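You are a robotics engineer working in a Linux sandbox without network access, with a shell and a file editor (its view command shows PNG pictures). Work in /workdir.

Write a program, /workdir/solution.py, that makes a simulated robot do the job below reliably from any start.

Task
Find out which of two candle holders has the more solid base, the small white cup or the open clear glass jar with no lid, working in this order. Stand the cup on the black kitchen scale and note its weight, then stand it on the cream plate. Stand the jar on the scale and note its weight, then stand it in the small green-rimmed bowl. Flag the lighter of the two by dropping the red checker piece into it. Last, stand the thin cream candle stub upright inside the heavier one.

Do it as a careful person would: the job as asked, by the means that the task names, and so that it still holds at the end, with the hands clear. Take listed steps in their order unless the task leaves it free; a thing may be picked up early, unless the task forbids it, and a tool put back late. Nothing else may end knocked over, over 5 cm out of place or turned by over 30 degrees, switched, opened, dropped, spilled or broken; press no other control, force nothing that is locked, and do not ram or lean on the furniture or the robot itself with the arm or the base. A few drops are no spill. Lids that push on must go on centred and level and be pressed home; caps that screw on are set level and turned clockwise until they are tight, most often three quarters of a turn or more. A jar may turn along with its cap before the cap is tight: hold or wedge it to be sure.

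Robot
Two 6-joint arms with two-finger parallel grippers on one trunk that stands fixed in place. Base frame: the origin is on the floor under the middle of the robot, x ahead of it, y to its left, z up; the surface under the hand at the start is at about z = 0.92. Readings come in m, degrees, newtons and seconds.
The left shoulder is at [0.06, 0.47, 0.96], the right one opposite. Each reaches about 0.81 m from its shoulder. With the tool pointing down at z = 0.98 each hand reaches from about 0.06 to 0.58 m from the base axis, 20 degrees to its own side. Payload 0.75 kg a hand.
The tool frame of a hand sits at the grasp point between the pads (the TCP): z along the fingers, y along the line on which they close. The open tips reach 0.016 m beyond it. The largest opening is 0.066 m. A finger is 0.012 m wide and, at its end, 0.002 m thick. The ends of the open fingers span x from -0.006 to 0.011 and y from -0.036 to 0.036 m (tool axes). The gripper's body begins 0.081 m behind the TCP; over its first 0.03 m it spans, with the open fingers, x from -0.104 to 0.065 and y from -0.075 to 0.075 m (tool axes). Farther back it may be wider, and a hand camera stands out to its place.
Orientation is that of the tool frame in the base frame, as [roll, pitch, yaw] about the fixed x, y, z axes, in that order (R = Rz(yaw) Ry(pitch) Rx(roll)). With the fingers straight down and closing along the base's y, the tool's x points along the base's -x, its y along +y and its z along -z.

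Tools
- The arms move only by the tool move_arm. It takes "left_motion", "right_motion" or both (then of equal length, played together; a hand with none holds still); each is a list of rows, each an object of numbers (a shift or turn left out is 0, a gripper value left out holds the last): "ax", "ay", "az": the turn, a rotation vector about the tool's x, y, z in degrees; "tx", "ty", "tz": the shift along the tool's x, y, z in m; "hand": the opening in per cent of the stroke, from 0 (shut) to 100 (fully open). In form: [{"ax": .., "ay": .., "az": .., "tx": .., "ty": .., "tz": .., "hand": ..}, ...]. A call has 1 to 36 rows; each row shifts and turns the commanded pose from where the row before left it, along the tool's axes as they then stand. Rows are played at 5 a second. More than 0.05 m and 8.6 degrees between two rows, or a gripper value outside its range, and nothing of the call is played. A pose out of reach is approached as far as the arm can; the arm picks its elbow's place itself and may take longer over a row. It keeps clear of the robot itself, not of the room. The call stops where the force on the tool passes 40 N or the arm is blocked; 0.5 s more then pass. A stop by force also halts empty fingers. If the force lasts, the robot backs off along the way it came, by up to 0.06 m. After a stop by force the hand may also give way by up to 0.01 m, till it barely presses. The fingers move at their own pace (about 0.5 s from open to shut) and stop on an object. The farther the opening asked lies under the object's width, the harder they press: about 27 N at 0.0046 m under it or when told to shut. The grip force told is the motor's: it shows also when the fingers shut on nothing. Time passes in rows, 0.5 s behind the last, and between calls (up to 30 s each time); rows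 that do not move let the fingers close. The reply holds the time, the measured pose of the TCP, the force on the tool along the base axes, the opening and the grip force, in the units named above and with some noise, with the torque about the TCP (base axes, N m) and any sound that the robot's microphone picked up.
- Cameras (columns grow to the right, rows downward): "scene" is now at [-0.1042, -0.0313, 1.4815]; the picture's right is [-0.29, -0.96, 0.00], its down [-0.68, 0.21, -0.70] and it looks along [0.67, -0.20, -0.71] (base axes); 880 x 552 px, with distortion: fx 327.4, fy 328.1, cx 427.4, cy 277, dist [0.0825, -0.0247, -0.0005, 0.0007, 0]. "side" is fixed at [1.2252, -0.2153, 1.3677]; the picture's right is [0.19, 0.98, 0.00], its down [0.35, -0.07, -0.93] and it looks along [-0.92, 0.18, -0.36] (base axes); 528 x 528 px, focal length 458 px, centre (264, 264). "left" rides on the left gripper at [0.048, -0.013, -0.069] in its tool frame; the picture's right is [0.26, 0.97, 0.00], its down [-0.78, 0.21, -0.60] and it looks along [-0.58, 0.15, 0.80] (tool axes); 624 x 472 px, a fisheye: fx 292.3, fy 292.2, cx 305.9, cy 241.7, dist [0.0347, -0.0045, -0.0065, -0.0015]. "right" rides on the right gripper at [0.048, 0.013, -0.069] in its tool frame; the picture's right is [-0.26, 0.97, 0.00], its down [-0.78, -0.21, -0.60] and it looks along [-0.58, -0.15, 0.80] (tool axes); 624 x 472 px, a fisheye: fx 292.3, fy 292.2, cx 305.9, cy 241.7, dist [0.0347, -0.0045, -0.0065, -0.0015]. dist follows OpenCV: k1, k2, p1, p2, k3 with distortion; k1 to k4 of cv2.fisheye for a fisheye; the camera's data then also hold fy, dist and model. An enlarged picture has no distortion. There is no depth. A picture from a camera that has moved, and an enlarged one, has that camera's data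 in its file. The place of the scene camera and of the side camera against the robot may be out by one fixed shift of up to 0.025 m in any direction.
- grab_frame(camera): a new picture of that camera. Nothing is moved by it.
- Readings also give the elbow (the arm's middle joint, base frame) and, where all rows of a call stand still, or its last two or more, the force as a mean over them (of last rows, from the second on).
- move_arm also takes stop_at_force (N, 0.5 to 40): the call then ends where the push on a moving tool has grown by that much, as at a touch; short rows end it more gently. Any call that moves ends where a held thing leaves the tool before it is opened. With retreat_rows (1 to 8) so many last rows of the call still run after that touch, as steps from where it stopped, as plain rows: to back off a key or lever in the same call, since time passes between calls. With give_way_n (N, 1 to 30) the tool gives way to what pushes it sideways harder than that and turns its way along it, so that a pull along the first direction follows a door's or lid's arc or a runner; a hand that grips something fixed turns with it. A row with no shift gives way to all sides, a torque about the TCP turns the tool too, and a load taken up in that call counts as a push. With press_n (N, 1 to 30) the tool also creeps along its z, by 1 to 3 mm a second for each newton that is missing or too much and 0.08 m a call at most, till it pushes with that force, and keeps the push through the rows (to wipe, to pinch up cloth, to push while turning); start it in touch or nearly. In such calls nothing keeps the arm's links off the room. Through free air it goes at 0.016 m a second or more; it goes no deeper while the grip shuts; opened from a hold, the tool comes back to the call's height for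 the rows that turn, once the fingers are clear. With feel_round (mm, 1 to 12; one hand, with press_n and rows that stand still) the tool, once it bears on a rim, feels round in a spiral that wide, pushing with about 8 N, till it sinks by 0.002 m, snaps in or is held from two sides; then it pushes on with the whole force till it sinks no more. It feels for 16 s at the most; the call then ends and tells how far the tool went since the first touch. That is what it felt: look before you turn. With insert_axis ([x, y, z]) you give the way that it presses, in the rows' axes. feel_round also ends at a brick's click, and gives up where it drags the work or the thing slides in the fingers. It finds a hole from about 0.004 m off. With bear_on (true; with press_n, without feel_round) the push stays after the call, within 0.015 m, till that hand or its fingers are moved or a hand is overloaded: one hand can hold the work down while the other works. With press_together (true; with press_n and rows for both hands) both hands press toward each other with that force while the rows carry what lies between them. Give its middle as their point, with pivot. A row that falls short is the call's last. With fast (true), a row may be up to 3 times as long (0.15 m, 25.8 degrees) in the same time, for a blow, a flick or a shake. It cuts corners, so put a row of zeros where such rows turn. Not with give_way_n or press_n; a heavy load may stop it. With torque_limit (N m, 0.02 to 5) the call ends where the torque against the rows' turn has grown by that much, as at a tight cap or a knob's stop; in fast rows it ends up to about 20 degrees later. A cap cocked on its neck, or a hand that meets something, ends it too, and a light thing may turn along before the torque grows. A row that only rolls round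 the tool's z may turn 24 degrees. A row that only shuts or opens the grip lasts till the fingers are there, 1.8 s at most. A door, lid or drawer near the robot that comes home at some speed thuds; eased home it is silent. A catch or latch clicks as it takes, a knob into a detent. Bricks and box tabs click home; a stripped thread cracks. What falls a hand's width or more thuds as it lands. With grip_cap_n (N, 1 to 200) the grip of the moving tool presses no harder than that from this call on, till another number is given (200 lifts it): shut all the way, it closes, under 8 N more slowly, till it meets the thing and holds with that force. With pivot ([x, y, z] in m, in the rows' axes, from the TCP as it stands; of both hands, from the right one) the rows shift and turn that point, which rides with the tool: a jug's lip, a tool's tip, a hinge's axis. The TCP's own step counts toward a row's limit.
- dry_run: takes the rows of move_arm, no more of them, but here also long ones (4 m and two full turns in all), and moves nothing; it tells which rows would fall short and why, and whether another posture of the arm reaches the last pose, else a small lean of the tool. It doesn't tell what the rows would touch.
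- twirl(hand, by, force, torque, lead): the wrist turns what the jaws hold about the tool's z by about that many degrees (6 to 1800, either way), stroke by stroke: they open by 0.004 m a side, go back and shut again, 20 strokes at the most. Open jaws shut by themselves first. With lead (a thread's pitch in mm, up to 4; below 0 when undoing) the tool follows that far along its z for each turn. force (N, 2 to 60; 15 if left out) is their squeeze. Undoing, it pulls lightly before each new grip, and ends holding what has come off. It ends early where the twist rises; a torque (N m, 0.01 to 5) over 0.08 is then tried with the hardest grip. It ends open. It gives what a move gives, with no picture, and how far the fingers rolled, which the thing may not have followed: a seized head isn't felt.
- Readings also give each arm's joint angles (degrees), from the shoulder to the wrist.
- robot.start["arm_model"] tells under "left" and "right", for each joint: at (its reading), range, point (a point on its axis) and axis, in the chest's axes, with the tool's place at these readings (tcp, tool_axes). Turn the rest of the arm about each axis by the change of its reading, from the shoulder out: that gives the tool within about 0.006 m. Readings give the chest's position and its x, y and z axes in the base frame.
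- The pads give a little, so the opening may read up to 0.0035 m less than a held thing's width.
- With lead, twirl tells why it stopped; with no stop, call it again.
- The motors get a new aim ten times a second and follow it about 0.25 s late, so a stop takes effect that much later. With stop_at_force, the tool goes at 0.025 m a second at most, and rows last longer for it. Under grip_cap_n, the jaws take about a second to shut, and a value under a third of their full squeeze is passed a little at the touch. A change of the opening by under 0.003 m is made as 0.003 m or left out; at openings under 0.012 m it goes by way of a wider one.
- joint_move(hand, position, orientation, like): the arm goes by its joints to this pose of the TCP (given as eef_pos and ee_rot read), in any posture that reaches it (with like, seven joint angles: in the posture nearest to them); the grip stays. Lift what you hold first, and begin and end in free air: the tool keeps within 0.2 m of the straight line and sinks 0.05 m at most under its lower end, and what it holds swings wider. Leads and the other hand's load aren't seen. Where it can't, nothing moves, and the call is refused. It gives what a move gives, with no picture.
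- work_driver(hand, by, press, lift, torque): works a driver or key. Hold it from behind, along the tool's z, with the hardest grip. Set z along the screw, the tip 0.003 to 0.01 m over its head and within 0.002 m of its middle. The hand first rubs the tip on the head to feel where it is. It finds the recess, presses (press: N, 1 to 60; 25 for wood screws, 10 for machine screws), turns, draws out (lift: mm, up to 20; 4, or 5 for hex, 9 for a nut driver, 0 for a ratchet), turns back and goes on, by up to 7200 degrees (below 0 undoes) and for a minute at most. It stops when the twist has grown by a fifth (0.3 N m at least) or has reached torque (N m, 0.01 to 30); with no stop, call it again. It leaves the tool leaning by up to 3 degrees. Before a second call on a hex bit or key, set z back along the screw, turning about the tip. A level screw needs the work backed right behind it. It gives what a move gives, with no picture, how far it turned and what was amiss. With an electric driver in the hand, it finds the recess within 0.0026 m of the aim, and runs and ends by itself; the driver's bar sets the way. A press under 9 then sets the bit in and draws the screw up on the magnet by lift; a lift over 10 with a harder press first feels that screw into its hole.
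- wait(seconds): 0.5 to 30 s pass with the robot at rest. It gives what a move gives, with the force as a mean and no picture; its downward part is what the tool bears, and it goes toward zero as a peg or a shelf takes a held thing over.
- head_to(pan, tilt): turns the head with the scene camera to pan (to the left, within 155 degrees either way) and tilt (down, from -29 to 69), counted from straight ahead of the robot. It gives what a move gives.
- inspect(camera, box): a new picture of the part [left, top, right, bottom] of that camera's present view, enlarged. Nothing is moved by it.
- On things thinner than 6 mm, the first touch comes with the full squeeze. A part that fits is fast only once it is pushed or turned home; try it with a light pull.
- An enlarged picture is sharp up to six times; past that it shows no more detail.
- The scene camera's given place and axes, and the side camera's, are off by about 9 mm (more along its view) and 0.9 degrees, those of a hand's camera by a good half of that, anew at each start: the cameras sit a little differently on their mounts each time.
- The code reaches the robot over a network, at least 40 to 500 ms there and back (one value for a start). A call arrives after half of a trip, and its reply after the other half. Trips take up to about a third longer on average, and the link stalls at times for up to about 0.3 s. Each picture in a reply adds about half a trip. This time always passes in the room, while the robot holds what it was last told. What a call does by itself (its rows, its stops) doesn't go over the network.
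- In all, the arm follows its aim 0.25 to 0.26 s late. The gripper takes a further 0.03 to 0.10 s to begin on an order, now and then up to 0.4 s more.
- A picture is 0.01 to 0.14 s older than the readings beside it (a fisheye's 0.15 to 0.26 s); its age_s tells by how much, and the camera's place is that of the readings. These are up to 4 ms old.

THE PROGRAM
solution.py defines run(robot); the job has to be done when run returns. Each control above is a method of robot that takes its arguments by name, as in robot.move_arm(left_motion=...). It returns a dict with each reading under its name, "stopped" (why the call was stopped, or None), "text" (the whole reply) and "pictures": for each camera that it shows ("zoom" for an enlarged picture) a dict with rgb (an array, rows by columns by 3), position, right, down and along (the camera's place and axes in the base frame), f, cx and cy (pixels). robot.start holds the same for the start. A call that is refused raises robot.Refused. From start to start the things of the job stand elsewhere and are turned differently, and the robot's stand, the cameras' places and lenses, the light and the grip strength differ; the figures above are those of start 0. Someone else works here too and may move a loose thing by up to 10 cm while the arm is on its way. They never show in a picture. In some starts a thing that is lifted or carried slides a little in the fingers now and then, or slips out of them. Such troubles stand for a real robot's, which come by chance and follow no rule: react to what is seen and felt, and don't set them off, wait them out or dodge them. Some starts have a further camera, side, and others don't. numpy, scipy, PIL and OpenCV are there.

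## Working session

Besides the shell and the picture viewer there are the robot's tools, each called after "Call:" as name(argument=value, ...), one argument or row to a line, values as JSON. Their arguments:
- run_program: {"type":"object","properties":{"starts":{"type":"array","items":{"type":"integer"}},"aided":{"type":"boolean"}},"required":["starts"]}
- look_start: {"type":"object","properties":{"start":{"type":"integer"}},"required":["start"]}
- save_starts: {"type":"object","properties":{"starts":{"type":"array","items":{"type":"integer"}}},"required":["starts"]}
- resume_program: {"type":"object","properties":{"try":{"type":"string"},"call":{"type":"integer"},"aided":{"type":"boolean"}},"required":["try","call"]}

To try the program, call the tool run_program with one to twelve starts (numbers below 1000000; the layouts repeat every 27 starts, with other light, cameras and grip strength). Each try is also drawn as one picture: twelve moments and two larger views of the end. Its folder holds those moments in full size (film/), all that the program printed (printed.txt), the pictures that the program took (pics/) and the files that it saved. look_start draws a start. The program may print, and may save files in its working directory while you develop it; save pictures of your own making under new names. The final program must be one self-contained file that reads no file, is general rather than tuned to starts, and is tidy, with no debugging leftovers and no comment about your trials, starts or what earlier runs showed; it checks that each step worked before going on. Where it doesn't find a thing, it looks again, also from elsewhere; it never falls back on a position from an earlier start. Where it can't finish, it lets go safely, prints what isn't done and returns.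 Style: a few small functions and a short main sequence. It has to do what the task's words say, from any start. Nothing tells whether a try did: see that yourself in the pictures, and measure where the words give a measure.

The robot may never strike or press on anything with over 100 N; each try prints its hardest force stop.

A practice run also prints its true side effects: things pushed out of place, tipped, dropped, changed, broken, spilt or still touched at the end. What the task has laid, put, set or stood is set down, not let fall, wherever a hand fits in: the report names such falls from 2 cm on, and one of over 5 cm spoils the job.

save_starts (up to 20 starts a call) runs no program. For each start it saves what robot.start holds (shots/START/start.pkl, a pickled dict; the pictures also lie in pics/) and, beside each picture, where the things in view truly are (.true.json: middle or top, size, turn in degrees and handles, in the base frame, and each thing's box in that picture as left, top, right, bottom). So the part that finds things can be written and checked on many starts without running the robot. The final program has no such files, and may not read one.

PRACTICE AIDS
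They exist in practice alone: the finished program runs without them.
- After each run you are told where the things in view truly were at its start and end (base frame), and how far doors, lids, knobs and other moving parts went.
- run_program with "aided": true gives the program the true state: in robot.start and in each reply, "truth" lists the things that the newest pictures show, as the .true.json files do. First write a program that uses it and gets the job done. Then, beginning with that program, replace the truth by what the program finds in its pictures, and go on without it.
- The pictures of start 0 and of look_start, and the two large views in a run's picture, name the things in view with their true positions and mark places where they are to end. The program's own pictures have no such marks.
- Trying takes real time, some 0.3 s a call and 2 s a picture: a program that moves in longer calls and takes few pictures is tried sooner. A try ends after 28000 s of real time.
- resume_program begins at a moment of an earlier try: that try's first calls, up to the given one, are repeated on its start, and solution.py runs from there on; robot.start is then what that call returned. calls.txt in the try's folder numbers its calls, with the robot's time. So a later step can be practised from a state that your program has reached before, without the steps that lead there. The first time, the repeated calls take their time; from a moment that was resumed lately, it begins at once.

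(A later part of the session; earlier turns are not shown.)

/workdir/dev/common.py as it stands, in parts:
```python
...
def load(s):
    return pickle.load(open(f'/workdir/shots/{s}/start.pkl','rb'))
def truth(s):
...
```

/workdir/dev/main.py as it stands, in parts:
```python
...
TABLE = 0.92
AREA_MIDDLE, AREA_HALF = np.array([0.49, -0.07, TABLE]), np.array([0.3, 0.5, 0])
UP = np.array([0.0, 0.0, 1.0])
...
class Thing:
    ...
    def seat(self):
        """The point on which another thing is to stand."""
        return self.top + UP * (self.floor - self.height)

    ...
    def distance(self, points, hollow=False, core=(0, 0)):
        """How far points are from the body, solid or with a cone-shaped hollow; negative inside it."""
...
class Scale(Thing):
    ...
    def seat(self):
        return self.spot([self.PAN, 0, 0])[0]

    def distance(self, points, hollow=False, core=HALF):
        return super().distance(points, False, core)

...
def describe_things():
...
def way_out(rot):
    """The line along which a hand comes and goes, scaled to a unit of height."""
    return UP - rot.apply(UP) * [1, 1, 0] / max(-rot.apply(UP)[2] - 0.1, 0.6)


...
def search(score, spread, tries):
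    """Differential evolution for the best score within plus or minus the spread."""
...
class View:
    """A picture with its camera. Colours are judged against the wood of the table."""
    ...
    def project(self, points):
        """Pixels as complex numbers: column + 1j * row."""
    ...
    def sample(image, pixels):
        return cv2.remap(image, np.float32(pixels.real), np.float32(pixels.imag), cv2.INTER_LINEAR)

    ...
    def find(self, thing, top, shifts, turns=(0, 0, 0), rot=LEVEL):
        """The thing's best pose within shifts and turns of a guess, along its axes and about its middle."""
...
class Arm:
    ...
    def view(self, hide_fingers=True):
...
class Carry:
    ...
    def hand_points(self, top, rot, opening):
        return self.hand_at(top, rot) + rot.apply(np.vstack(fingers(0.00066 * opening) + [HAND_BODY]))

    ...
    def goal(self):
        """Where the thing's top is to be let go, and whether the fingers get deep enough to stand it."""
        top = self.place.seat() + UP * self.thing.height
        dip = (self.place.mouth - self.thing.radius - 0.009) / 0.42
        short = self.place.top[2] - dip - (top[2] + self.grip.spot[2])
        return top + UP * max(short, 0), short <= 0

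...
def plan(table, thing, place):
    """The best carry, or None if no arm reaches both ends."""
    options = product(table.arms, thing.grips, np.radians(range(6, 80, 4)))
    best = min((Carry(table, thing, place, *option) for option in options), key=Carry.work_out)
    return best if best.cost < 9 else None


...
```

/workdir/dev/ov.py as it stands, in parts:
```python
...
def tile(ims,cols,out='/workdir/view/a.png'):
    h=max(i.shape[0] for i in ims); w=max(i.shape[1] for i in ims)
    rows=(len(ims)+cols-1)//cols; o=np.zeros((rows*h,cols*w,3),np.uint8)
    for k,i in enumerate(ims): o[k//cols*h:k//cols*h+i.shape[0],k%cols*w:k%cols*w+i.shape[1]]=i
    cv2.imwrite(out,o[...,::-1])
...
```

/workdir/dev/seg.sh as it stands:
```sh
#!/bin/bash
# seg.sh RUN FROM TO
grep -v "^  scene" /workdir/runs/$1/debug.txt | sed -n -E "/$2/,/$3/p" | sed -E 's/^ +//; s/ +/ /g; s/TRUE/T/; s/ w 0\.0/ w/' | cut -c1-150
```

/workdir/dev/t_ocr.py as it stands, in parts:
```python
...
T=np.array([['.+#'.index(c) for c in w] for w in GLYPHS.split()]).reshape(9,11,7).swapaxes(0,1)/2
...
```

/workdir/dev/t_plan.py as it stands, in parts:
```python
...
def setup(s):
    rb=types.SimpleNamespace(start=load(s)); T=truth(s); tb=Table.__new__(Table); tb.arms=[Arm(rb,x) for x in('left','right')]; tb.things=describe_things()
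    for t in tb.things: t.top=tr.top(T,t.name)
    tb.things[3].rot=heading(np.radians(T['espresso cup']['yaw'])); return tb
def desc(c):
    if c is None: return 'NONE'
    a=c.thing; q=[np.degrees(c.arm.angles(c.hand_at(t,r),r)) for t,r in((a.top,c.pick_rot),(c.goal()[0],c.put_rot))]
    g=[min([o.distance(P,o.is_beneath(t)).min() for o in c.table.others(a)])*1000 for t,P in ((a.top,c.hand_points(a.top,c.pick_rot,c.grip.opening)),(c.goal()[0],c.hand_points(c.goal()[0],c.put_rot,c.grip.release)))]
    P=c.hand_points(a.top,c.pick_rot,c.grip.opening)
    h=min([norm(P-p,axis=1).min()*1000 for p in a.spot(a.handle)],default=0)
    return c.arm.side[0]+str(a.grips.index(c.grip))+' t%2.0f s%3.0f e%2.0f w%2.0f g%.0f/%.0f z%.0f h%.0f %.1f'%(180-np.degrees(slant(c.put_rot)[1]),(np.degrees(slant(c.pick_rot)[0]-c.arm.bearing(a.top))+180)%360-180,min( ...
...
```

```bash
cd /workdir; grep -E "^CARRY|SETBACK|SOUND|STOP|touch|grip|align" runs/022_start9/debug.txt | cut -c1-120; dev/seg.sh 022_start9 "CARRY [0-9]* candle" "XXX"
```

```text
  grip 3 100 0.0659 0.1 shift [0.0 -0.1 -0.2]
  grip 7 100 0.0659 0.1 shift [-0.1 0.0 -0.1]
align left cam [0.7 -0.6 -7.0] offset [36.2 15.2 0.0] [-0.1 -0.3 -0.3 -2.6  2.5 -2.2]
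align right cam [-3.9 3.8 0.2] offset [10.2 12.9 0.0] [-0.1  0.2  0.1 -4.   0.3 -1. ]
CARRY 36 cup scale right (0, 0, -0.022) tilt 38 swing 0 handle -38 cost 0.60 rot [0. 0. 0.]
  grip 39 100 0.0659 0.0 shift [0.8 0.7 -0.2]
  grip 51 0 0.0621 32.7 shift [0.6 -0.2 1.2]
  touch [1.1 0.8 -20.9] above expected -0.0
  grip 67 100 0.0659 0.1 shift [-2.7 -0.3 -5.8]
  grip 69 100 0.0659 0.0 shift [-0.2 -0.1 -0.1]
CARRY 76 cup plate left (0, 0, -0.022) tilt 54 swing 10 handle 56 cost 1.18 rot [0. 0. 4.]
  grip 79 100 0.0659 0.1 shift [0.3 -0.4 0.5]
  grip 87 0 0.0616 33.6 shift [1.5 -1.1 1.3]
  touch [-0.6 -0.8 -41.8] above expected 1.8
  grip 103 100 0.0659 0.1 shift [-0.3 1.3 -4.5]
  grip 105 100 0.0659 0.1 shift [-0.2 0.2 -0.1]
CARRY 109 jar scale right (0, 0, -0.012) tilt 46 swing 0 handle -20 cost 0.75 rot [0. 0. 0.]
  grip 112 100 0.0659 0.0 shift [0.5 0.5 0.4]
  grip 126 0 0.0557 33.4 shift [0.2 -0.0 0.1]
  touch [1.3 1.6 -19.0] above expected 1.5
  grip 141 100 0.0655 0.1 shift [-0.7 -0.9 -2.3]
  grip 143 100 0.0655 0.0 shift [-0.2 -0.1 -0.1]
CARRY 150 jar bowl right (0, 0, -0.012) tilt 14 swing 0 handle -45 cost 0.28 rot [0. 0. 0.]
  grip 153 100 0.0655 0.1 shift [0.0 0.3 0.3]
  grip 160 0 0.0555 32.9 shift [0.6 0.0 -0.5]
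  touch [1.6 0.2 -50.6] above expected -1.1
  grip 177 100 0.0659 0.1 shift [-3.9 -0.6 -6.3]
  grip 179 100 0.0659 0.0 shift [0.1 0.1 0.8]
CARRY 183 checker jar right (0, 0, -0.0035) tilt 6 swing 0 handle -39 cost 0.36 rot [0. 0. 0.]
  grip 186 75 0.05 0.0 shift [0.4 0.1 -0.8]
  grip 194 0 0.0281 33.0 shift [-0.0 -0.2 -0.2]
  grip 203 53 0.0352 0.0 shift [-0.0 -0.1 -0.2]
  grip 205 100 0.0659 0.0 shift [0.1 0.5 1.9]
CARRY 209 candle cup left (0, 0, -0.014) tilt 18 swing 0 handle 61 cost 0.76 rot [0. 0. 0.]
  grip 212 70 0.046 0.1 shift [0.4 -2.1 1.0]
  grip 220 0 0.0171 33.1 shift [0.9 0.1 0.0]
  touch [-1.2 0.6 -72.3] above expected -4.1
  grip 239 46 0.03 0.1 shift [-0.2 -0.0 -2.1]
  grip 241 100 0.0659 0.0 shift [0.3 0.6 2.9]
CARRY 209 candle cup left (0, 0, -0.014) tilt 18 swing 0 handle 61 cost 0.76 rot [0. 0. 0.]
pick
mv 210 l 350.7 d [-0.6 -375.8 -92.4] err [-1.5 -0.4 5.1] 0.8 F [-7.5, 13.0, -6.4] w659 q [84, -2, 71]
find 211 candle [326.5 60.5 983.0] d [2.1 -4.8 -0.0] [-1.1 1.1 0. ] m 0.43 T [304.0 56.0 983.5] tilt 0 yaw 127.0
grip 212 70 0.046 0.1 shift [0.4 -2.1 1.0]
mv 213 l 355.2 d [15.1 -24.0 -61.5] err [-1.1 1.7 0.2] 0.3 F [-0.5, 0.7, 4.7] w46 q [87, -2, 62]
find 214 candle [326.5 61.7 983.0] d [0.1 1.2 -0.0] [-0.2 0.8 0. ] m 0.47 T [304.0 56.0 983.5] tilt 0 yaw 127.0
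mv 215 l 357.1 d [3.7 -5.3 -25.2] err [-0.9 1.4 -0.4] 0.4 F [1.7, -1.1, 6.6] w46 q [90, -3, 58]
find 216 candle [326.9 61.1 983.0] d [0.4 -0.6 -0.0] [0.7 0.9 0. ] m 0.51 T [304.0 56.0 983.5] tilt 0 yaw 127.0
mv 217 l 358.6 d [2.0 -3.3 -6.6] err [-1.3 0.7 -2.3] 0.3 F [1.7, -2.9, 6.9] w46 q [90, -3, 57]
mv 218 l 359.6 d [1.3 -0.7 2.3] err [-1.7 1.2 -3.8] 0.5 F [-7.8, 13.9, -3.8] w46 q [90, -2, 57]
mv 219 l 360.7 d [1.7 -1.2 3.8] err [-0.1 -0.3 -0.7] 0.0 F [-9.5, 14.3, -4.7] w46 q [89, -2, 58]
grip 220 0 0.0171 33.1 shift [0.9 0.1 0.0]
travel
mv 221 l 364.1 d [0.0 0.0 82.0] err [1.4 -1.2 -3.9] 0.2 F [-4.3, 6.6, -8.5] w171 q [75, -2, 72]
mv 222 l 365.1 d [-0.8 1.5 3.9] err [0.2 -0.9 2.7] 0.2 F [5.4, -11.1, 1.2] w171 q [74, -2, 74]
mv 223 l 366.2 d [-0.9 0.6 -2.7] err [1.1 -0.5 0.5] 0.1 F [10.6, -18.7, 6.9] w171 q [75, -2, 73]
mv 224 l 368.8 d [130.6 50.8 -0.5] err [-1.9 2.0 2.2] 0.4 F [-11.2, 10.2, -4.5] w171 q [65, -3, 76]
find 225 cup [458.2 108.9 987.8] d [-1.2 -2.9 4.8] [-0.3 -1.2 0. ] m 0.38 T [436.5 102.7 983.0] tilt 0 yaw 32.0
find 226 candle [460.2 112.8 1066.8] d [2.7 -1.1 8.6] [0.7 2.2 0. ] m 0.38 T [434.0 110.0 1067.5] tilt 1 yaw 142.0
lower
mv 227 l 371.1 d [-2.0 -3.8 0.0] err [1.0 -0.1 0.3] 0.5 F [-14.3, 16.4, -9.4] w171 q [64, -3, 76]
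mv 228 l 372.5 d [-1.0 0.1 -12.0] err [2.1 -1.7 -2.8] 0.1 F [17.0, -17.9, 7.1] w171 q [66, -3, 73]
mv 229 l 373.9 d [-2.1 1.7 -12.0] err [0.2 -0.8 0.2] 0.1 F [16.0, -16.4, 5.6] w171 q [69, -3, 71]
mv 230 l 375.4 d [-0.2 0.8 -12.0] err [-0.6 0.3 -0.1] 0.1 F [15.4, -16.8, 5.3] w171 q [72, -3, 68]
mv 231 l 376.8 d [0.6 -0.3 -12.0] err [-0.5 0.2 -1.1] 0.2 F [3.3, -5.1, 6.2] w171 q [74, -3, 66]
mv 232 l 378.0 d [0.5 -0.2 -6.5] err [-0.3 0.4 0.4] 0.3 F [3.0, -2.0, 7.0] w171 q [76, -3, 64]
mv 233 l 379.1 d [0.3 -0.4 -2.5] err [0.7 0.3 1.3] 0.5 F [1.1, 1.3, 5.7] w171 q [76, -4, 64]
mv 234 l 380.1 d [-0.7 -0.3 -2.5] err [-0.2 -1.2 -2.1] 0.2 F [0.7, -0.9, 5.1] w171 q [76, -3, 64]
mv 235 l 381.2 d [0.2 1.2 -2.5] err [-0.5 0.3 -5.3] 0.3 F [14.7, -16.3, 2.3] w171 q [77, -3, 63]
mv 236 l 382.2 d [0.5 -0.3 -2.5] err [-0.4 0.9 1.8] 0.3 F [12.8, -13.9, 5.3] w171 q [78, -3, 62]
mv 237 l 383.3 d [0.4 -0.9 -2.5] err [-0.2 0.8 2.3] 0.4 F [-4.3, 4.8, 4.0] w171 q [78, -3, 62]
touch [-1.2 0.6 -72.3] above expected -4.1
let_go
grip 239 46 0.03 0.1 shift [-0.2 -0.0 -2.1]
mv 240 l 388.2 d [-12.6 12.7 50.0] err [-0.3 -0.6 -2.3] 0.3 F [1.8, -4.4, -6.0] w3 q [75, -3, 69]
grip 241 100 0.0659 0.0 shift [0.3 0.6 2.9]
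find 242 candle [448.5 115.1 1003.3] d [-9.7 6.2 4.5] [1.7 1.8 0. ] m 0.42 T [431.0 106.0 994.5] tilt 0 yaw 141.0
mv 243 l 391.1 d [-7.0 7.0 27.5] err [0.4 -0.8 -1.9] 0.1 F [1.2, 0.7, -8.8] w659 q [72, -3, 74]
mv 244 l 394.5 d [-125.3 339.8 91.9] err [-0.4 -0.8 -1.8] 0.4 F [2.3, -1.9, -7.9] w659 q [99, -4, 100]
```

```bash
cd /workdir; export OMP_NUM_THREADS=1; cat > dev/t_egg.py <<'E'
from t_plan import *
for s in range(int(sys.argv[1]),27,2):
    tb=setup(s); T=truth(s); scale, plate, bowl, cup, jar, checker, candle = tb.things; print('%2d'%s,end=' ')
    eg=T['egg scale']; c0=np.array(eg['centre']); h=np.array(eg['size'])/2
    if s<2: print(eg, [ (k,v.get('centre'),v.get('size')) for k,v in T.items()])
    for a,b in((cup,scale),(cup,plate),(jar,scale),(jar,bowl),(checker,jar),(candle,cup)):
        if a in (cup,candle):
            c=plan(tb,a,b)
            g=[]
            for t,r,o in ((a.top,c.pick_rot,100),(c.goal()[0],c.put_rot,100)):
                P=np.vstack([c.hand_points(t+way_out(r)*l,r,o) for l in (0,.02,.04,.06,.08,.1)])
                g.append(norm(np.maximum(abs(P-c0)-h,0),axis=1).min()*1000)
            print(desc(c),'EGG',np.round(g),end='|')
            a.rot=c.put_rot*c.pick_rot.inv()*a.rot
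        a.top=b.seat()+UP*a.height
    print(flush=True)
E
cd dev; (python3 t_egg.py 0 > /tmp/e0.txt &) ; python3 t_egg.py 1 > /tmp/e1.txt; sleep 20; cat /tmp/e0.txt /tmp/e1.txt | cut -c1-1500
```

```text
 0 {'name': 'egg scale', 'centre': [0.42, 0.3, 0.962], 'size': [0.17, 0.07, 0.085], 'yaw': 0.0, 'tilt': 0, 'foot_top_z': [0.92, 1.005], 'box': [105, 97, 185, 176], 'boxes': {'left': [105, 97, 185, 176], 'right': [577, 84, 643, 207], 'scene': [161, 294, 225, 371], 'side': [401, 263, 471, 329]}} [('espresso cup', [0.549, -0.08, 0.949], [0.101, 0.062, 0.058]), ('kitchen scale pan', None, [0.146, 0.14]), ('side plate', [0.461, 0.125, 0.932], [0.2, 0.2, 0.024]), ('mason jar', [0.622, -0.167, 0.964], [0.068, 0.065, 0.089]), ('pudding basin', [0.496, -0.347, 0.943], [0.123, 0.12, 0.045]), ('checker', [0.318, -0.41, 0.924], [0.03, 0.029, 0.009]), ('candle stub', [0.306, 0.188, 0.952], [0.019, 0.018, 0.064]), ('kitchen scale tare button', [0.284, -0.175, 0.939], None), ('kitchen scale', [0.37, -0.12, 0.929], [0.17, 0.22, 0.018]), ('egg scale', [0.42, 0.3, 0.962], [0.17, 0.07, 0.085]), ('egg scale pan', [0.468, 0.3, 0.967], None)]
r0 t34 s  0 e61 w36 g21/31 z31 h31 0.5 EGG [305. 352.]|l0 t54 s 10 e59 w25 g30/15 z48 h21 1.2 EGG [199.  32.]|l0 t18 s  0 e63 w54 g50/7 z45 h0 0.7 EGG [17. 74.]|
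 2 r0 t54 s-20 e55 w15 g13/30 z30 h42 1.3 EGG [295. 361.]|l0 t54 s 30 e55 w25 g30/15 z48 h19 1.7 EGG [263.   0.]|l0 t10 s  0 e65 w67 g36/7 z45 h0 0.6 EGG [150.  84.]|
 4 r0 t46 s  0 e59 w22 g25/30 z30 h28 0.7 EGG [364. 360.]|l0 t34 s 10 e65 w32 g31/31 z49 h22 0.6 EGG [263.  37.]|l0 t 6 s  0 e75 w71 g41/7 z46 h0 0.4 EGG [175.  74.]|
 6 l0 t38 s  0 e64 w34 g20/31 z31 h31 0.5 EGG [212. 243.]|l0 t22 s  0 e63 w49 g31/31 z49 h30 0.3 EGG [289.  66.]|l0 t 6 s  0 e79 w68 g47/7 z46 h0 0.4 EGG [111.  91.]|
 8 l0 t46 s  0 e62 w25 g19/30 z30 h29 0.7 EGG [181. 210.]|l0 t34 s  0 e65 w33 g31/31 z49 h29 0.5 EGG [250.  40.]|l0 t 6 s  0 e67 w68 g84/7 z46 h0 0.4 EGG [58. 76.]|
10 l0 t46 s  0 e62 w25 g19/30 z30 h29 0.7 EGG [181. 210.]|l0 t34 s  0 e65 w32 g31/31 z49 h29 0.5 EGG [250.  47.]|l0 t 6 s  0 e73 w68 g27/7 z46 h0 0.4 EGG [73. 85.]|
12 r0 t54 s  0 e60 w15 g16/30 z30 h31 0.9 EGG [315. 353.]|l0 t46 s  0 e57 w17 g30/29 z48 h25 0.8 EGG [213.  27.]|l0 t18 s  0 e65 w60 g30/7 z45 h0 0.7 EGG [190.  69.]|
14 l0 t46 s  0 e62 w25 g19/30 z30 h29 0.7 EGG [181. 210.]|l0 t34 s  0 e65 w33 g31/31 z49 h29 0.5 EGG [250.  67.]|l0 t 6 s  0 e68 w68 g64/7 z46 h0 0.4 EGG [ 85. 105.]|
16 l0 t66 s-10 e56 w14 g13/13 z13 h49 1.5 EGG [138. 222.]|l0 t34 s  0 e65 w33 g31/31 z49 h46 0.5 EGG [250.  67.]|l0 t 6 s  0 e68 w68 g23/7 z46 h0 0.4 EGG [102. 105.]|
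18 r0 t54 s  0 e60 w15 g16/30 z30 h31 0.9 EGG [315. 353.]|l0 t46 s  0 e57 w15 g25/29 z48 h25 0.9 EGG [213.  12.]|l0 t30 s  0 e65 w44 g26/6 z44 h0 1.0 EGG [170.  45.]|
20 r0 t54 s  0 e60 w15 g16/30 z30 h31 0.9 EGG [315. 353.]|l0 t46 s  0 e57 w19 g30/29 z48 h25 0.8 EGG [213.  30.]|l0 t26 s  0 e66 w47 g32/6 z44 h0 0.9 EGG [160.  63.]|
22 l0 t46 s  0 e62 w25 g19/30 z30 h29 0.7 EGG [181. 210.]|l0 t34 s  0 e65 w32 g31/31 z49 h29 0.5 EGG [250.  50.]|l0 t 6 s  0 e73 w68 g23/7 z46 h0 0.4 EGG [92. 88.]|
24 l0 t46 s  0 e62 w25 g19/30 z30 h29 0.7 EGG [181. 210.]|l0 t34 s  0 e65 w33 g31/31 z49 h29 0.5 EGG [250.  48.]|l0 t 6 s  0 e68 w70 g22/7 z46 h0 0.4 EGG [128.  85.]|
26 r0 t62 s-20 e57 w14 g21/20 z20 h23 1.4 EGG [355. 356.]|l0 t42 s-40 e62 w20 g31/31 z49 h22 1.0 EGG [200.  45.]|l0 t 6 s  0 e72 w69 g35/7 z46 h0 0.4 EGG [145.  94.]|
 1 {'name': 'egg scale', 'centre': [0.47, 0.35, 0.962], 'size': [0.17, 0.07, 0.085], 'yaw': 0.0, 'tilt': 0, 'foot_top_z': [0.92, 1.005], 'box': [160, 136, 224, 254], 'boxes': {'left': [160, 136, 224, 254], 'right': [575, 136, 638, 208], 'scene': [252, 315, 310, 374], 'side': [392, 198, 478, 258]}} [('espresso cup', [0.675, -0.097, 0.949], [0.101, 0.062, 0.058]), ('kitchen scale pan', None, [0.146, 0.14]), ('side plate', [0.492, 0.182, 0.932], [0.2, 0.2, 0.024]), ('mason jar', [0.637, -0.218, 0.964], [0.068, 0.065, 0.089]), ('pudding basin', [0.527, -0.362, 0.943], [0.123, 0.12, 0.045]), ('checker', [0.311, -0.239, 0.924], [0.03, 0.029, 0.009]), ('candle stub', [0.339, 0.238, 0.952], [0.019, 0.018, 0.064]), ('kitchen scale tare button', [0.334, -0.125, 0.939], None), ('egg scale', [0.47, 0.35, 0.962], [0.17, 0.07, 0.085]), ('kitchen scale', [0.42, -0.07, 0.929], [0.17, 0.22, 0.018]), ('egg scale pan', [0.518, 0.35, 0.967], None)]
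r0 t66 s-20 e58 w18 g8/13 z13 h37 1.7 EGG [365. 354.]|l1 t62 s-40 e52 w16 g30/11 z48 h23 2.2 EGG [145.  19.]|l0 t18 s  0 e66 w54 g50/7 z45 h0 0.7 EGG [38. 67.]|
 3 r0 t50 s  0 e56 w15 g23/26 z30 h21 0.9 EGG [381. 360.]|l0 t34 s  0 e65 w33 g31/31 z49 h26 0.5 EGG [250.  67.]|l0 t 6 s  0 e70 w68 g51/7 z46 h0 0.4 EGG [151. 105.]|
 5 r0 t54 s  0 e60 w15 g16/30 z30 h31 0.9 EGG [315. 361.]|l0 t50 s 10 e61 w16 g30/22 z48 h19 1.1 EGG [218.  28.]|l0 t22 s  0 e66 w50 g58/6 z44 h0 0.8 EGG [122.  88.]|
 7 r0 t62 s-10 e57 w14 g32/20 z20 h21 1.3 EGG [390. 365.]|l0 t34 s 10 e65 w32 g31/31 z49 h24 0.6 EGG [263.  29.]|l0 t 6 s  0 e77 w68 g56/7 z46 h0 0.4 EGG [139.  65.]|
 9 r0 t34 s  0 e61 w36 g21/31 z31 h31 0.5 EGG [305. 352.]|r0 t54 s-20 e58 w21 g30/15 z48 h42 1.1 EGG [346. 141.]|l0 t18 s  0 e62 w59 g21/7 z45 h0 0.8 EGG [136.  94.]|
11 r0 t38 s-10 e61 w30 g8/31 z31 h40 1.0 EGG [291. 348.]|r0 t50 s 10 e57 w16 g30/22 z48 h35 1.0 EGG [357. 138.]|l0 t34 s  0 e61 w35 g26/6 z44 h0 1.2 EGG [30. 73.]|
13 l0 t38 s  0 e64 w34 g20/31 z31 h31 0.5 EGG [212. 243.]|l0 t22 s  0 e63 w51 g31/31 z49 h30 0.3 EGG [289.  62.]|l0 t 6 s  0 e69 w68 g55/7 z46 h0 0.4 EGG [133.  85.]|
15 r0 t66 s-20 e47 w18 g41/13 z13 h22 2.0 EGG [355. 365.]|l0 t34 s-20 e62 w33 g31/31 z49 h22 0.7 EGG [235.  67.]|l0 t 6 s  0 e68 w71 g34/7 z46 h0 0.4 EGG [207. 105.]|
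17 r0 t54 s  0 e60 w15 g16/30 z30 h31 0.9 EGG [315. 353.]|l0 t50 s  0 e62 w14 g30/22 z48 h25 0.9 EGG [202.  11.]|l0 t10 s  0 e63 w69 g27/7 z45 h0 0.6 EGG [206.  63.]|
19 l0 t54 s  0 e54 w17 g16/30 z30 h29 1.2 EGG [199. 208.]|l0 t34 s  0 e65 w32 g31/31 z49 h23 0.5 EGG [250.  43.]|l0 t 6 s  0 e73 w68 g54/7 z46 h0 0.4 EGG [77. 80.]|
21 l0 t46 s  0 e62 w25 g19/30 z30 h29 0.7 EGG [181. 210.]|l0 t34 s  0 e65 w32 g31/31 z49 h29 0.5 EGG [250.  47.]|l0 t 6 s  0 e73 w68 g48/7 z46 h0 0.4 EGG [121.  85.]|
23 r0 t54 s  0 e60 w15 g14/30 z30 h31 0.9 EGG [315. 353.]|l0 t46 s  0 e57 w16 g30/29 z48 h25 0.8 EGG [213.  22.]|l0 t14 s  0 e67 w62 g36/7 z45 h0 0.6 EGG [124.  66.]|
25 l0 t46 s  0 e62 w25 g19/30 z30 h29 0.7 EGG [181. 210.]|l0 t34 s  0 e65 w32 g31/31 z49 h29 0.5 EGG [250.  31.]|l0 t 6 s  0 e74 w68 g48/7 z46 h0 0.4 EGG [53. 67.]|
```

```bash
cd /workdir; export OMP_NUM_THREADS=1; cat > dev/t_carve.py <<'E'
from t_plan import *
ims=[]
for s in map(int,sys.argv[1].split(',')):
    tb=setup(s); T=truth(s); P=load(s)['pictures']
    views=[View(P[k]) for k in ('scene','left','right')]
    grid=np.moveaxis(np.mgrid[0.1:0.85:0.0125,-0.65:0.65:0.0125,TABLE+0.005:TABLE+0.12:0.0125],0,-1); sh=grid.shape
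    g=grid.reshape(-1,sh[2],3)
    wood=[v.sample(1-v.greyer,v.project(g))>0.7 for v in views]
    for w in (np.any(wood,0),):
        solid=np.cumprod(~w,1).astype(bool)
        solid&=np.min([t.distance(g) for t in tb.things],0)>0.02
        h=(solid*np.arange(1,sh[2]+1)).max(1).reshape(sh[:2])
        im=cv2.applyColorMap(np.uint8(h*25),cv2.COLORMAP_VIRIDIS); im=cv2.resize(im,None,fx=4,fy=4,interpolation=0)
        for k,t in T.items():
            if 'centre' in t and t.get('size') and len(t['size'])==3:
                c=np.array(t['centre'][:2]); p=lambda q:(int((q[1]+.65)/.0125*4+2),int((q[0]-.1)/.0125*4+2))
                if k=='egg scale': cv2.rectangle(im,p(c-[.085,.035]),p(c+[.085,.035]),(0,0,255))
                else: cv2.circle(im,p(c),int(t['size'][1]/2/.0125*4),(255,255,255))
        ims.append(np.ascontiguousarray(im[::-1,::-1,::-1]))
import ov; ov.tile(ims,3)
E
cd dev; python3 t_carve.py 0,1,2,3,4,5,6,7,8,9,10,11
```

```text
(no output)
```

View /workdir/view/a.png

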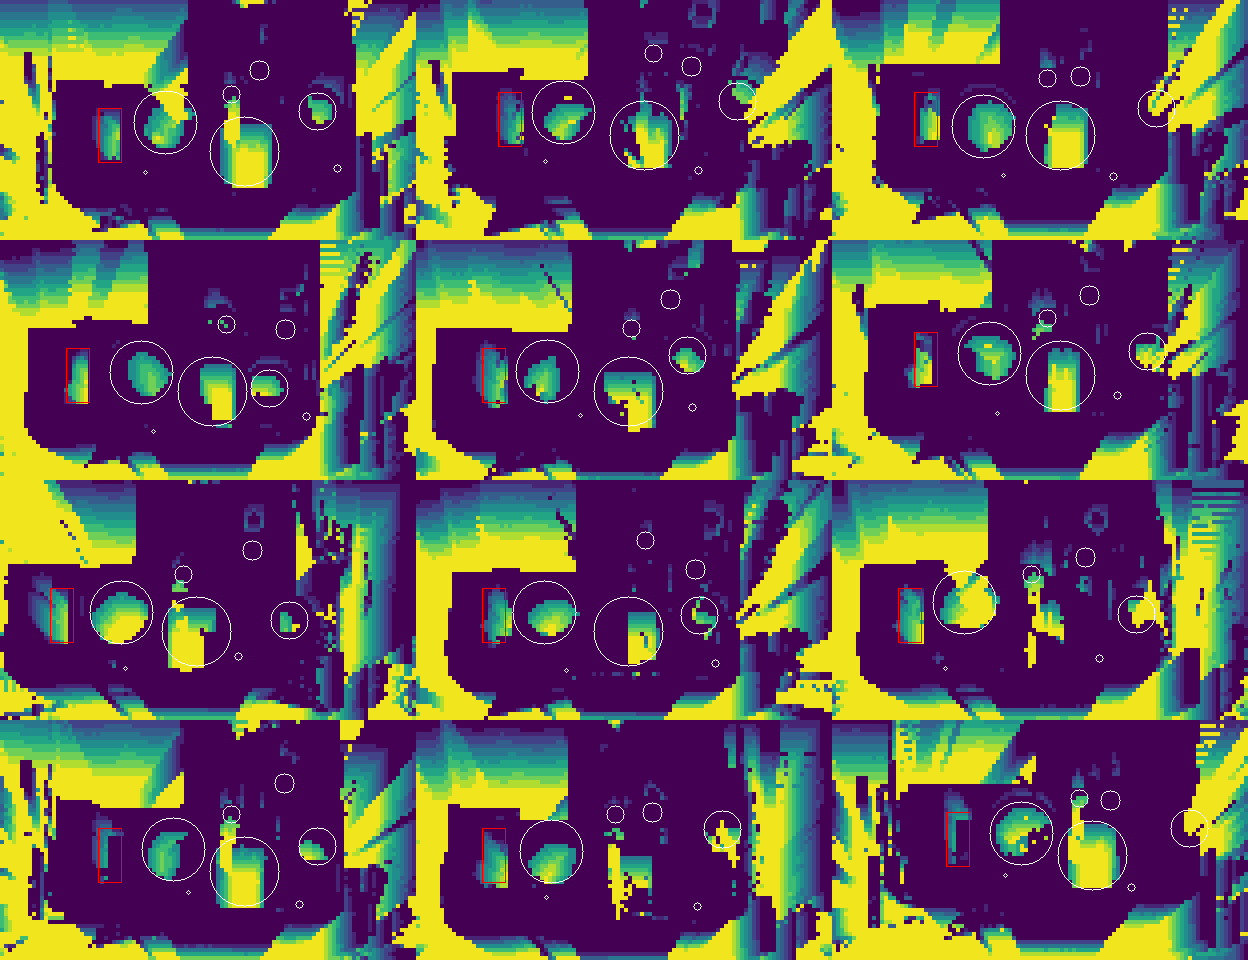

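```bash
cd /workdir; export OMP_NUM_THREADS=1; cat > dev/t_green.py <<'E'
from t_plan import *
ims=[]
for s in range(40):
    T=truth(s); view=View(load(s)['pictures']['scene'])
    green = cv2.GaussianBlur(np.float32(view.colour @ (-1.15, 1, 0) > 0.015), None, 2)
    patch = np.array(list(product(np.linspace(-1, 1, 5), repeat=2))) @ np.diag([0.08, 0.035, 0])[:2] + AREA_MIDDLE + UP*0.02
    p, m = search(lambda shifts: view.sample(green, view.project(patch + shifts[:, None])).mean(1), 1.3*AREA_HALF, 8000)
    c=np.array(T['egg scale']['centre'])
    px=view.project(c[None]); g2=cv2.circle(green.copy(),(int(px[0].real),int(px[0].imag)),60,0,-1)
    p2, m2 = search(lambda shifts: view.sample(g2, view.project(patch + shifts[:, None])).mean(1), 1.3*AREA_HALF, 8000)
    sc=describe_things()[0]; f=view.find(sc,AREA_MIDDLE+UP*.018,AREA_HALF,(0,0,.2)); b=f.top-np.array(T['kitchen scale']['centre'])
    print(s,np.round((p+AREA_MIDDLE-c-b)[:2]*1000),'%.2f %.2f'%(m,m2),np.round(px[0]),end=' | ' if s%2==0 else '\n')
E
cd dev; python3 t_green.py
```

```text
0 [-31.  -0.] 0.56 0.03 (184+316j) | 1 [ -2. -15.] 0.52 0.00 (274+320j)
2 [-32.  -1.] 0.54 0.03 (186+327j) | 3 [-4. -6.] 0.51 0.01 (198+349j)
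4 [ 5. -4.] 0.54 0.01 (273+282j) | 5 [-15.   5.] 0.51 0.01 (260+225j)
6 [ 2. -1.] 0.50 0.02 (211+274j) | 7 [ 7. -7.] 0.53 0.01 (260+306j)Traceback (most recent call last):
  File "/workdir/dev/t_green.py", line 11, in <module>
    sc=describe_things()[0]; f=view.find(sc,AREA_MIDDLE+UP*.018,AREA_HALF,(0,0,.2)); b=f.top-np.array(T['kitchen scale']['centre'])
                                                                                                      ~^^^^^^^^^^^^^^^^^
KeyError: 'kitchen scale'
```

```bash
cd /workdir/dev; export OMP_NUM_THREADS=1; sed -i "s/np.array(T\['kitchen scale'\]\['centre'\])/tr.top(T,'scale')/; s/(-1.15, 1, 0) > 0.015/(-1.0, 1, 0) > 0.015/; s/UP\*0.02/UP*0.015/" t_green.py; python3 t_green.py
```

```text
0 [15.  4.] 0.59 0.18 (184+316j) | 1 [  6. -11.] 0.59 0.13 (274+320j)
2 [-12.   3.] 0.63 0.14 (186+327j) | 3 [-2. -4.] 0.55 0.07 (198+349j)
4 [13. -0.] 0.60 0.18 (273+282j) | 5 [-9.  8.] 0.61 0.13 (260+225j)
6 [-2. -1.] 0.57 0.18 (211+274j) | 7 [10. -5.] 0.57 0.13 (260+306j)
8 [4. 8.] 0.47 0.01 (145+323j) | 9 [15. -8.] 0.60 0.19 (218+265j)
10 [-6. -6.] 0.55 0.09 (206+304j) | 11 [-12.   7.] 0.63 0.08 (271+347j)
12 [-8. 12.] 0.64 0.14 (262+301j) | 13 [-4. -5.] 0.53 0.11 (139+321j)
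14 [ 4. -5.] 0.57 0.18 (158+279j) | 15 [ 3. -2.] 0.55 0.05 (248+324j)
16 [ 6. -4.] 0.60 0.21 (113+313j) | 17 [-14.   4.] 0.57 0.02 (292+303j)
18 [-12.   1.] 0.60 0.13 (247+333j) | 19 [  3. -14.] 0.60 0.20 (182+227j)
20 [-9.  4.] 0.54 0.03 (170+340j) | 21 [-37.  -2.] 0.54 0.07 (300+199j)
22 [-4.  2.] 0.62 0.26 (178+309j) | 23 [-15.  -1.] 0.64 0.24 (179+306j)
24 [-14.   2.] 0.57 0.15 (220+258j) | 25 [-8.  3.] 0.63 0.28 (158+266j)
26 [-2. -7.] 0.56 0.16 (175+307j) | 27 [-8.  3.] 0.62 0.25 (147+357j)
28 [-5.  0.] 0.63 0.15 (222+277j) | 29 [-1. 17.] 0.69 0.28 (226+253j)
30 [-8. -1.] 0.58 0.16 (200+330j) | 31 [ 6. -3.] 0.57 0.11 (312+264j)
32 [-35. -11.] 0.58 0.15 (164+262j) | 33 [2. 2.] 0.55 0.06 (258+339j)
34 [-3. -3.] 0.58 0.20 (120+321j) | 35 [ 5. -4.] 0.57 0.10 (267+277j)
36 [19.  4.] 0.61 0.19 (257+303j) | 37 [ 6. -6.] 0.56 0.08 (190+323j)
38 [-8. -2.] 0.63 0.19 (137+376j) | 39 [-12.   3.] 0.64 0.28 (273+274j)
```

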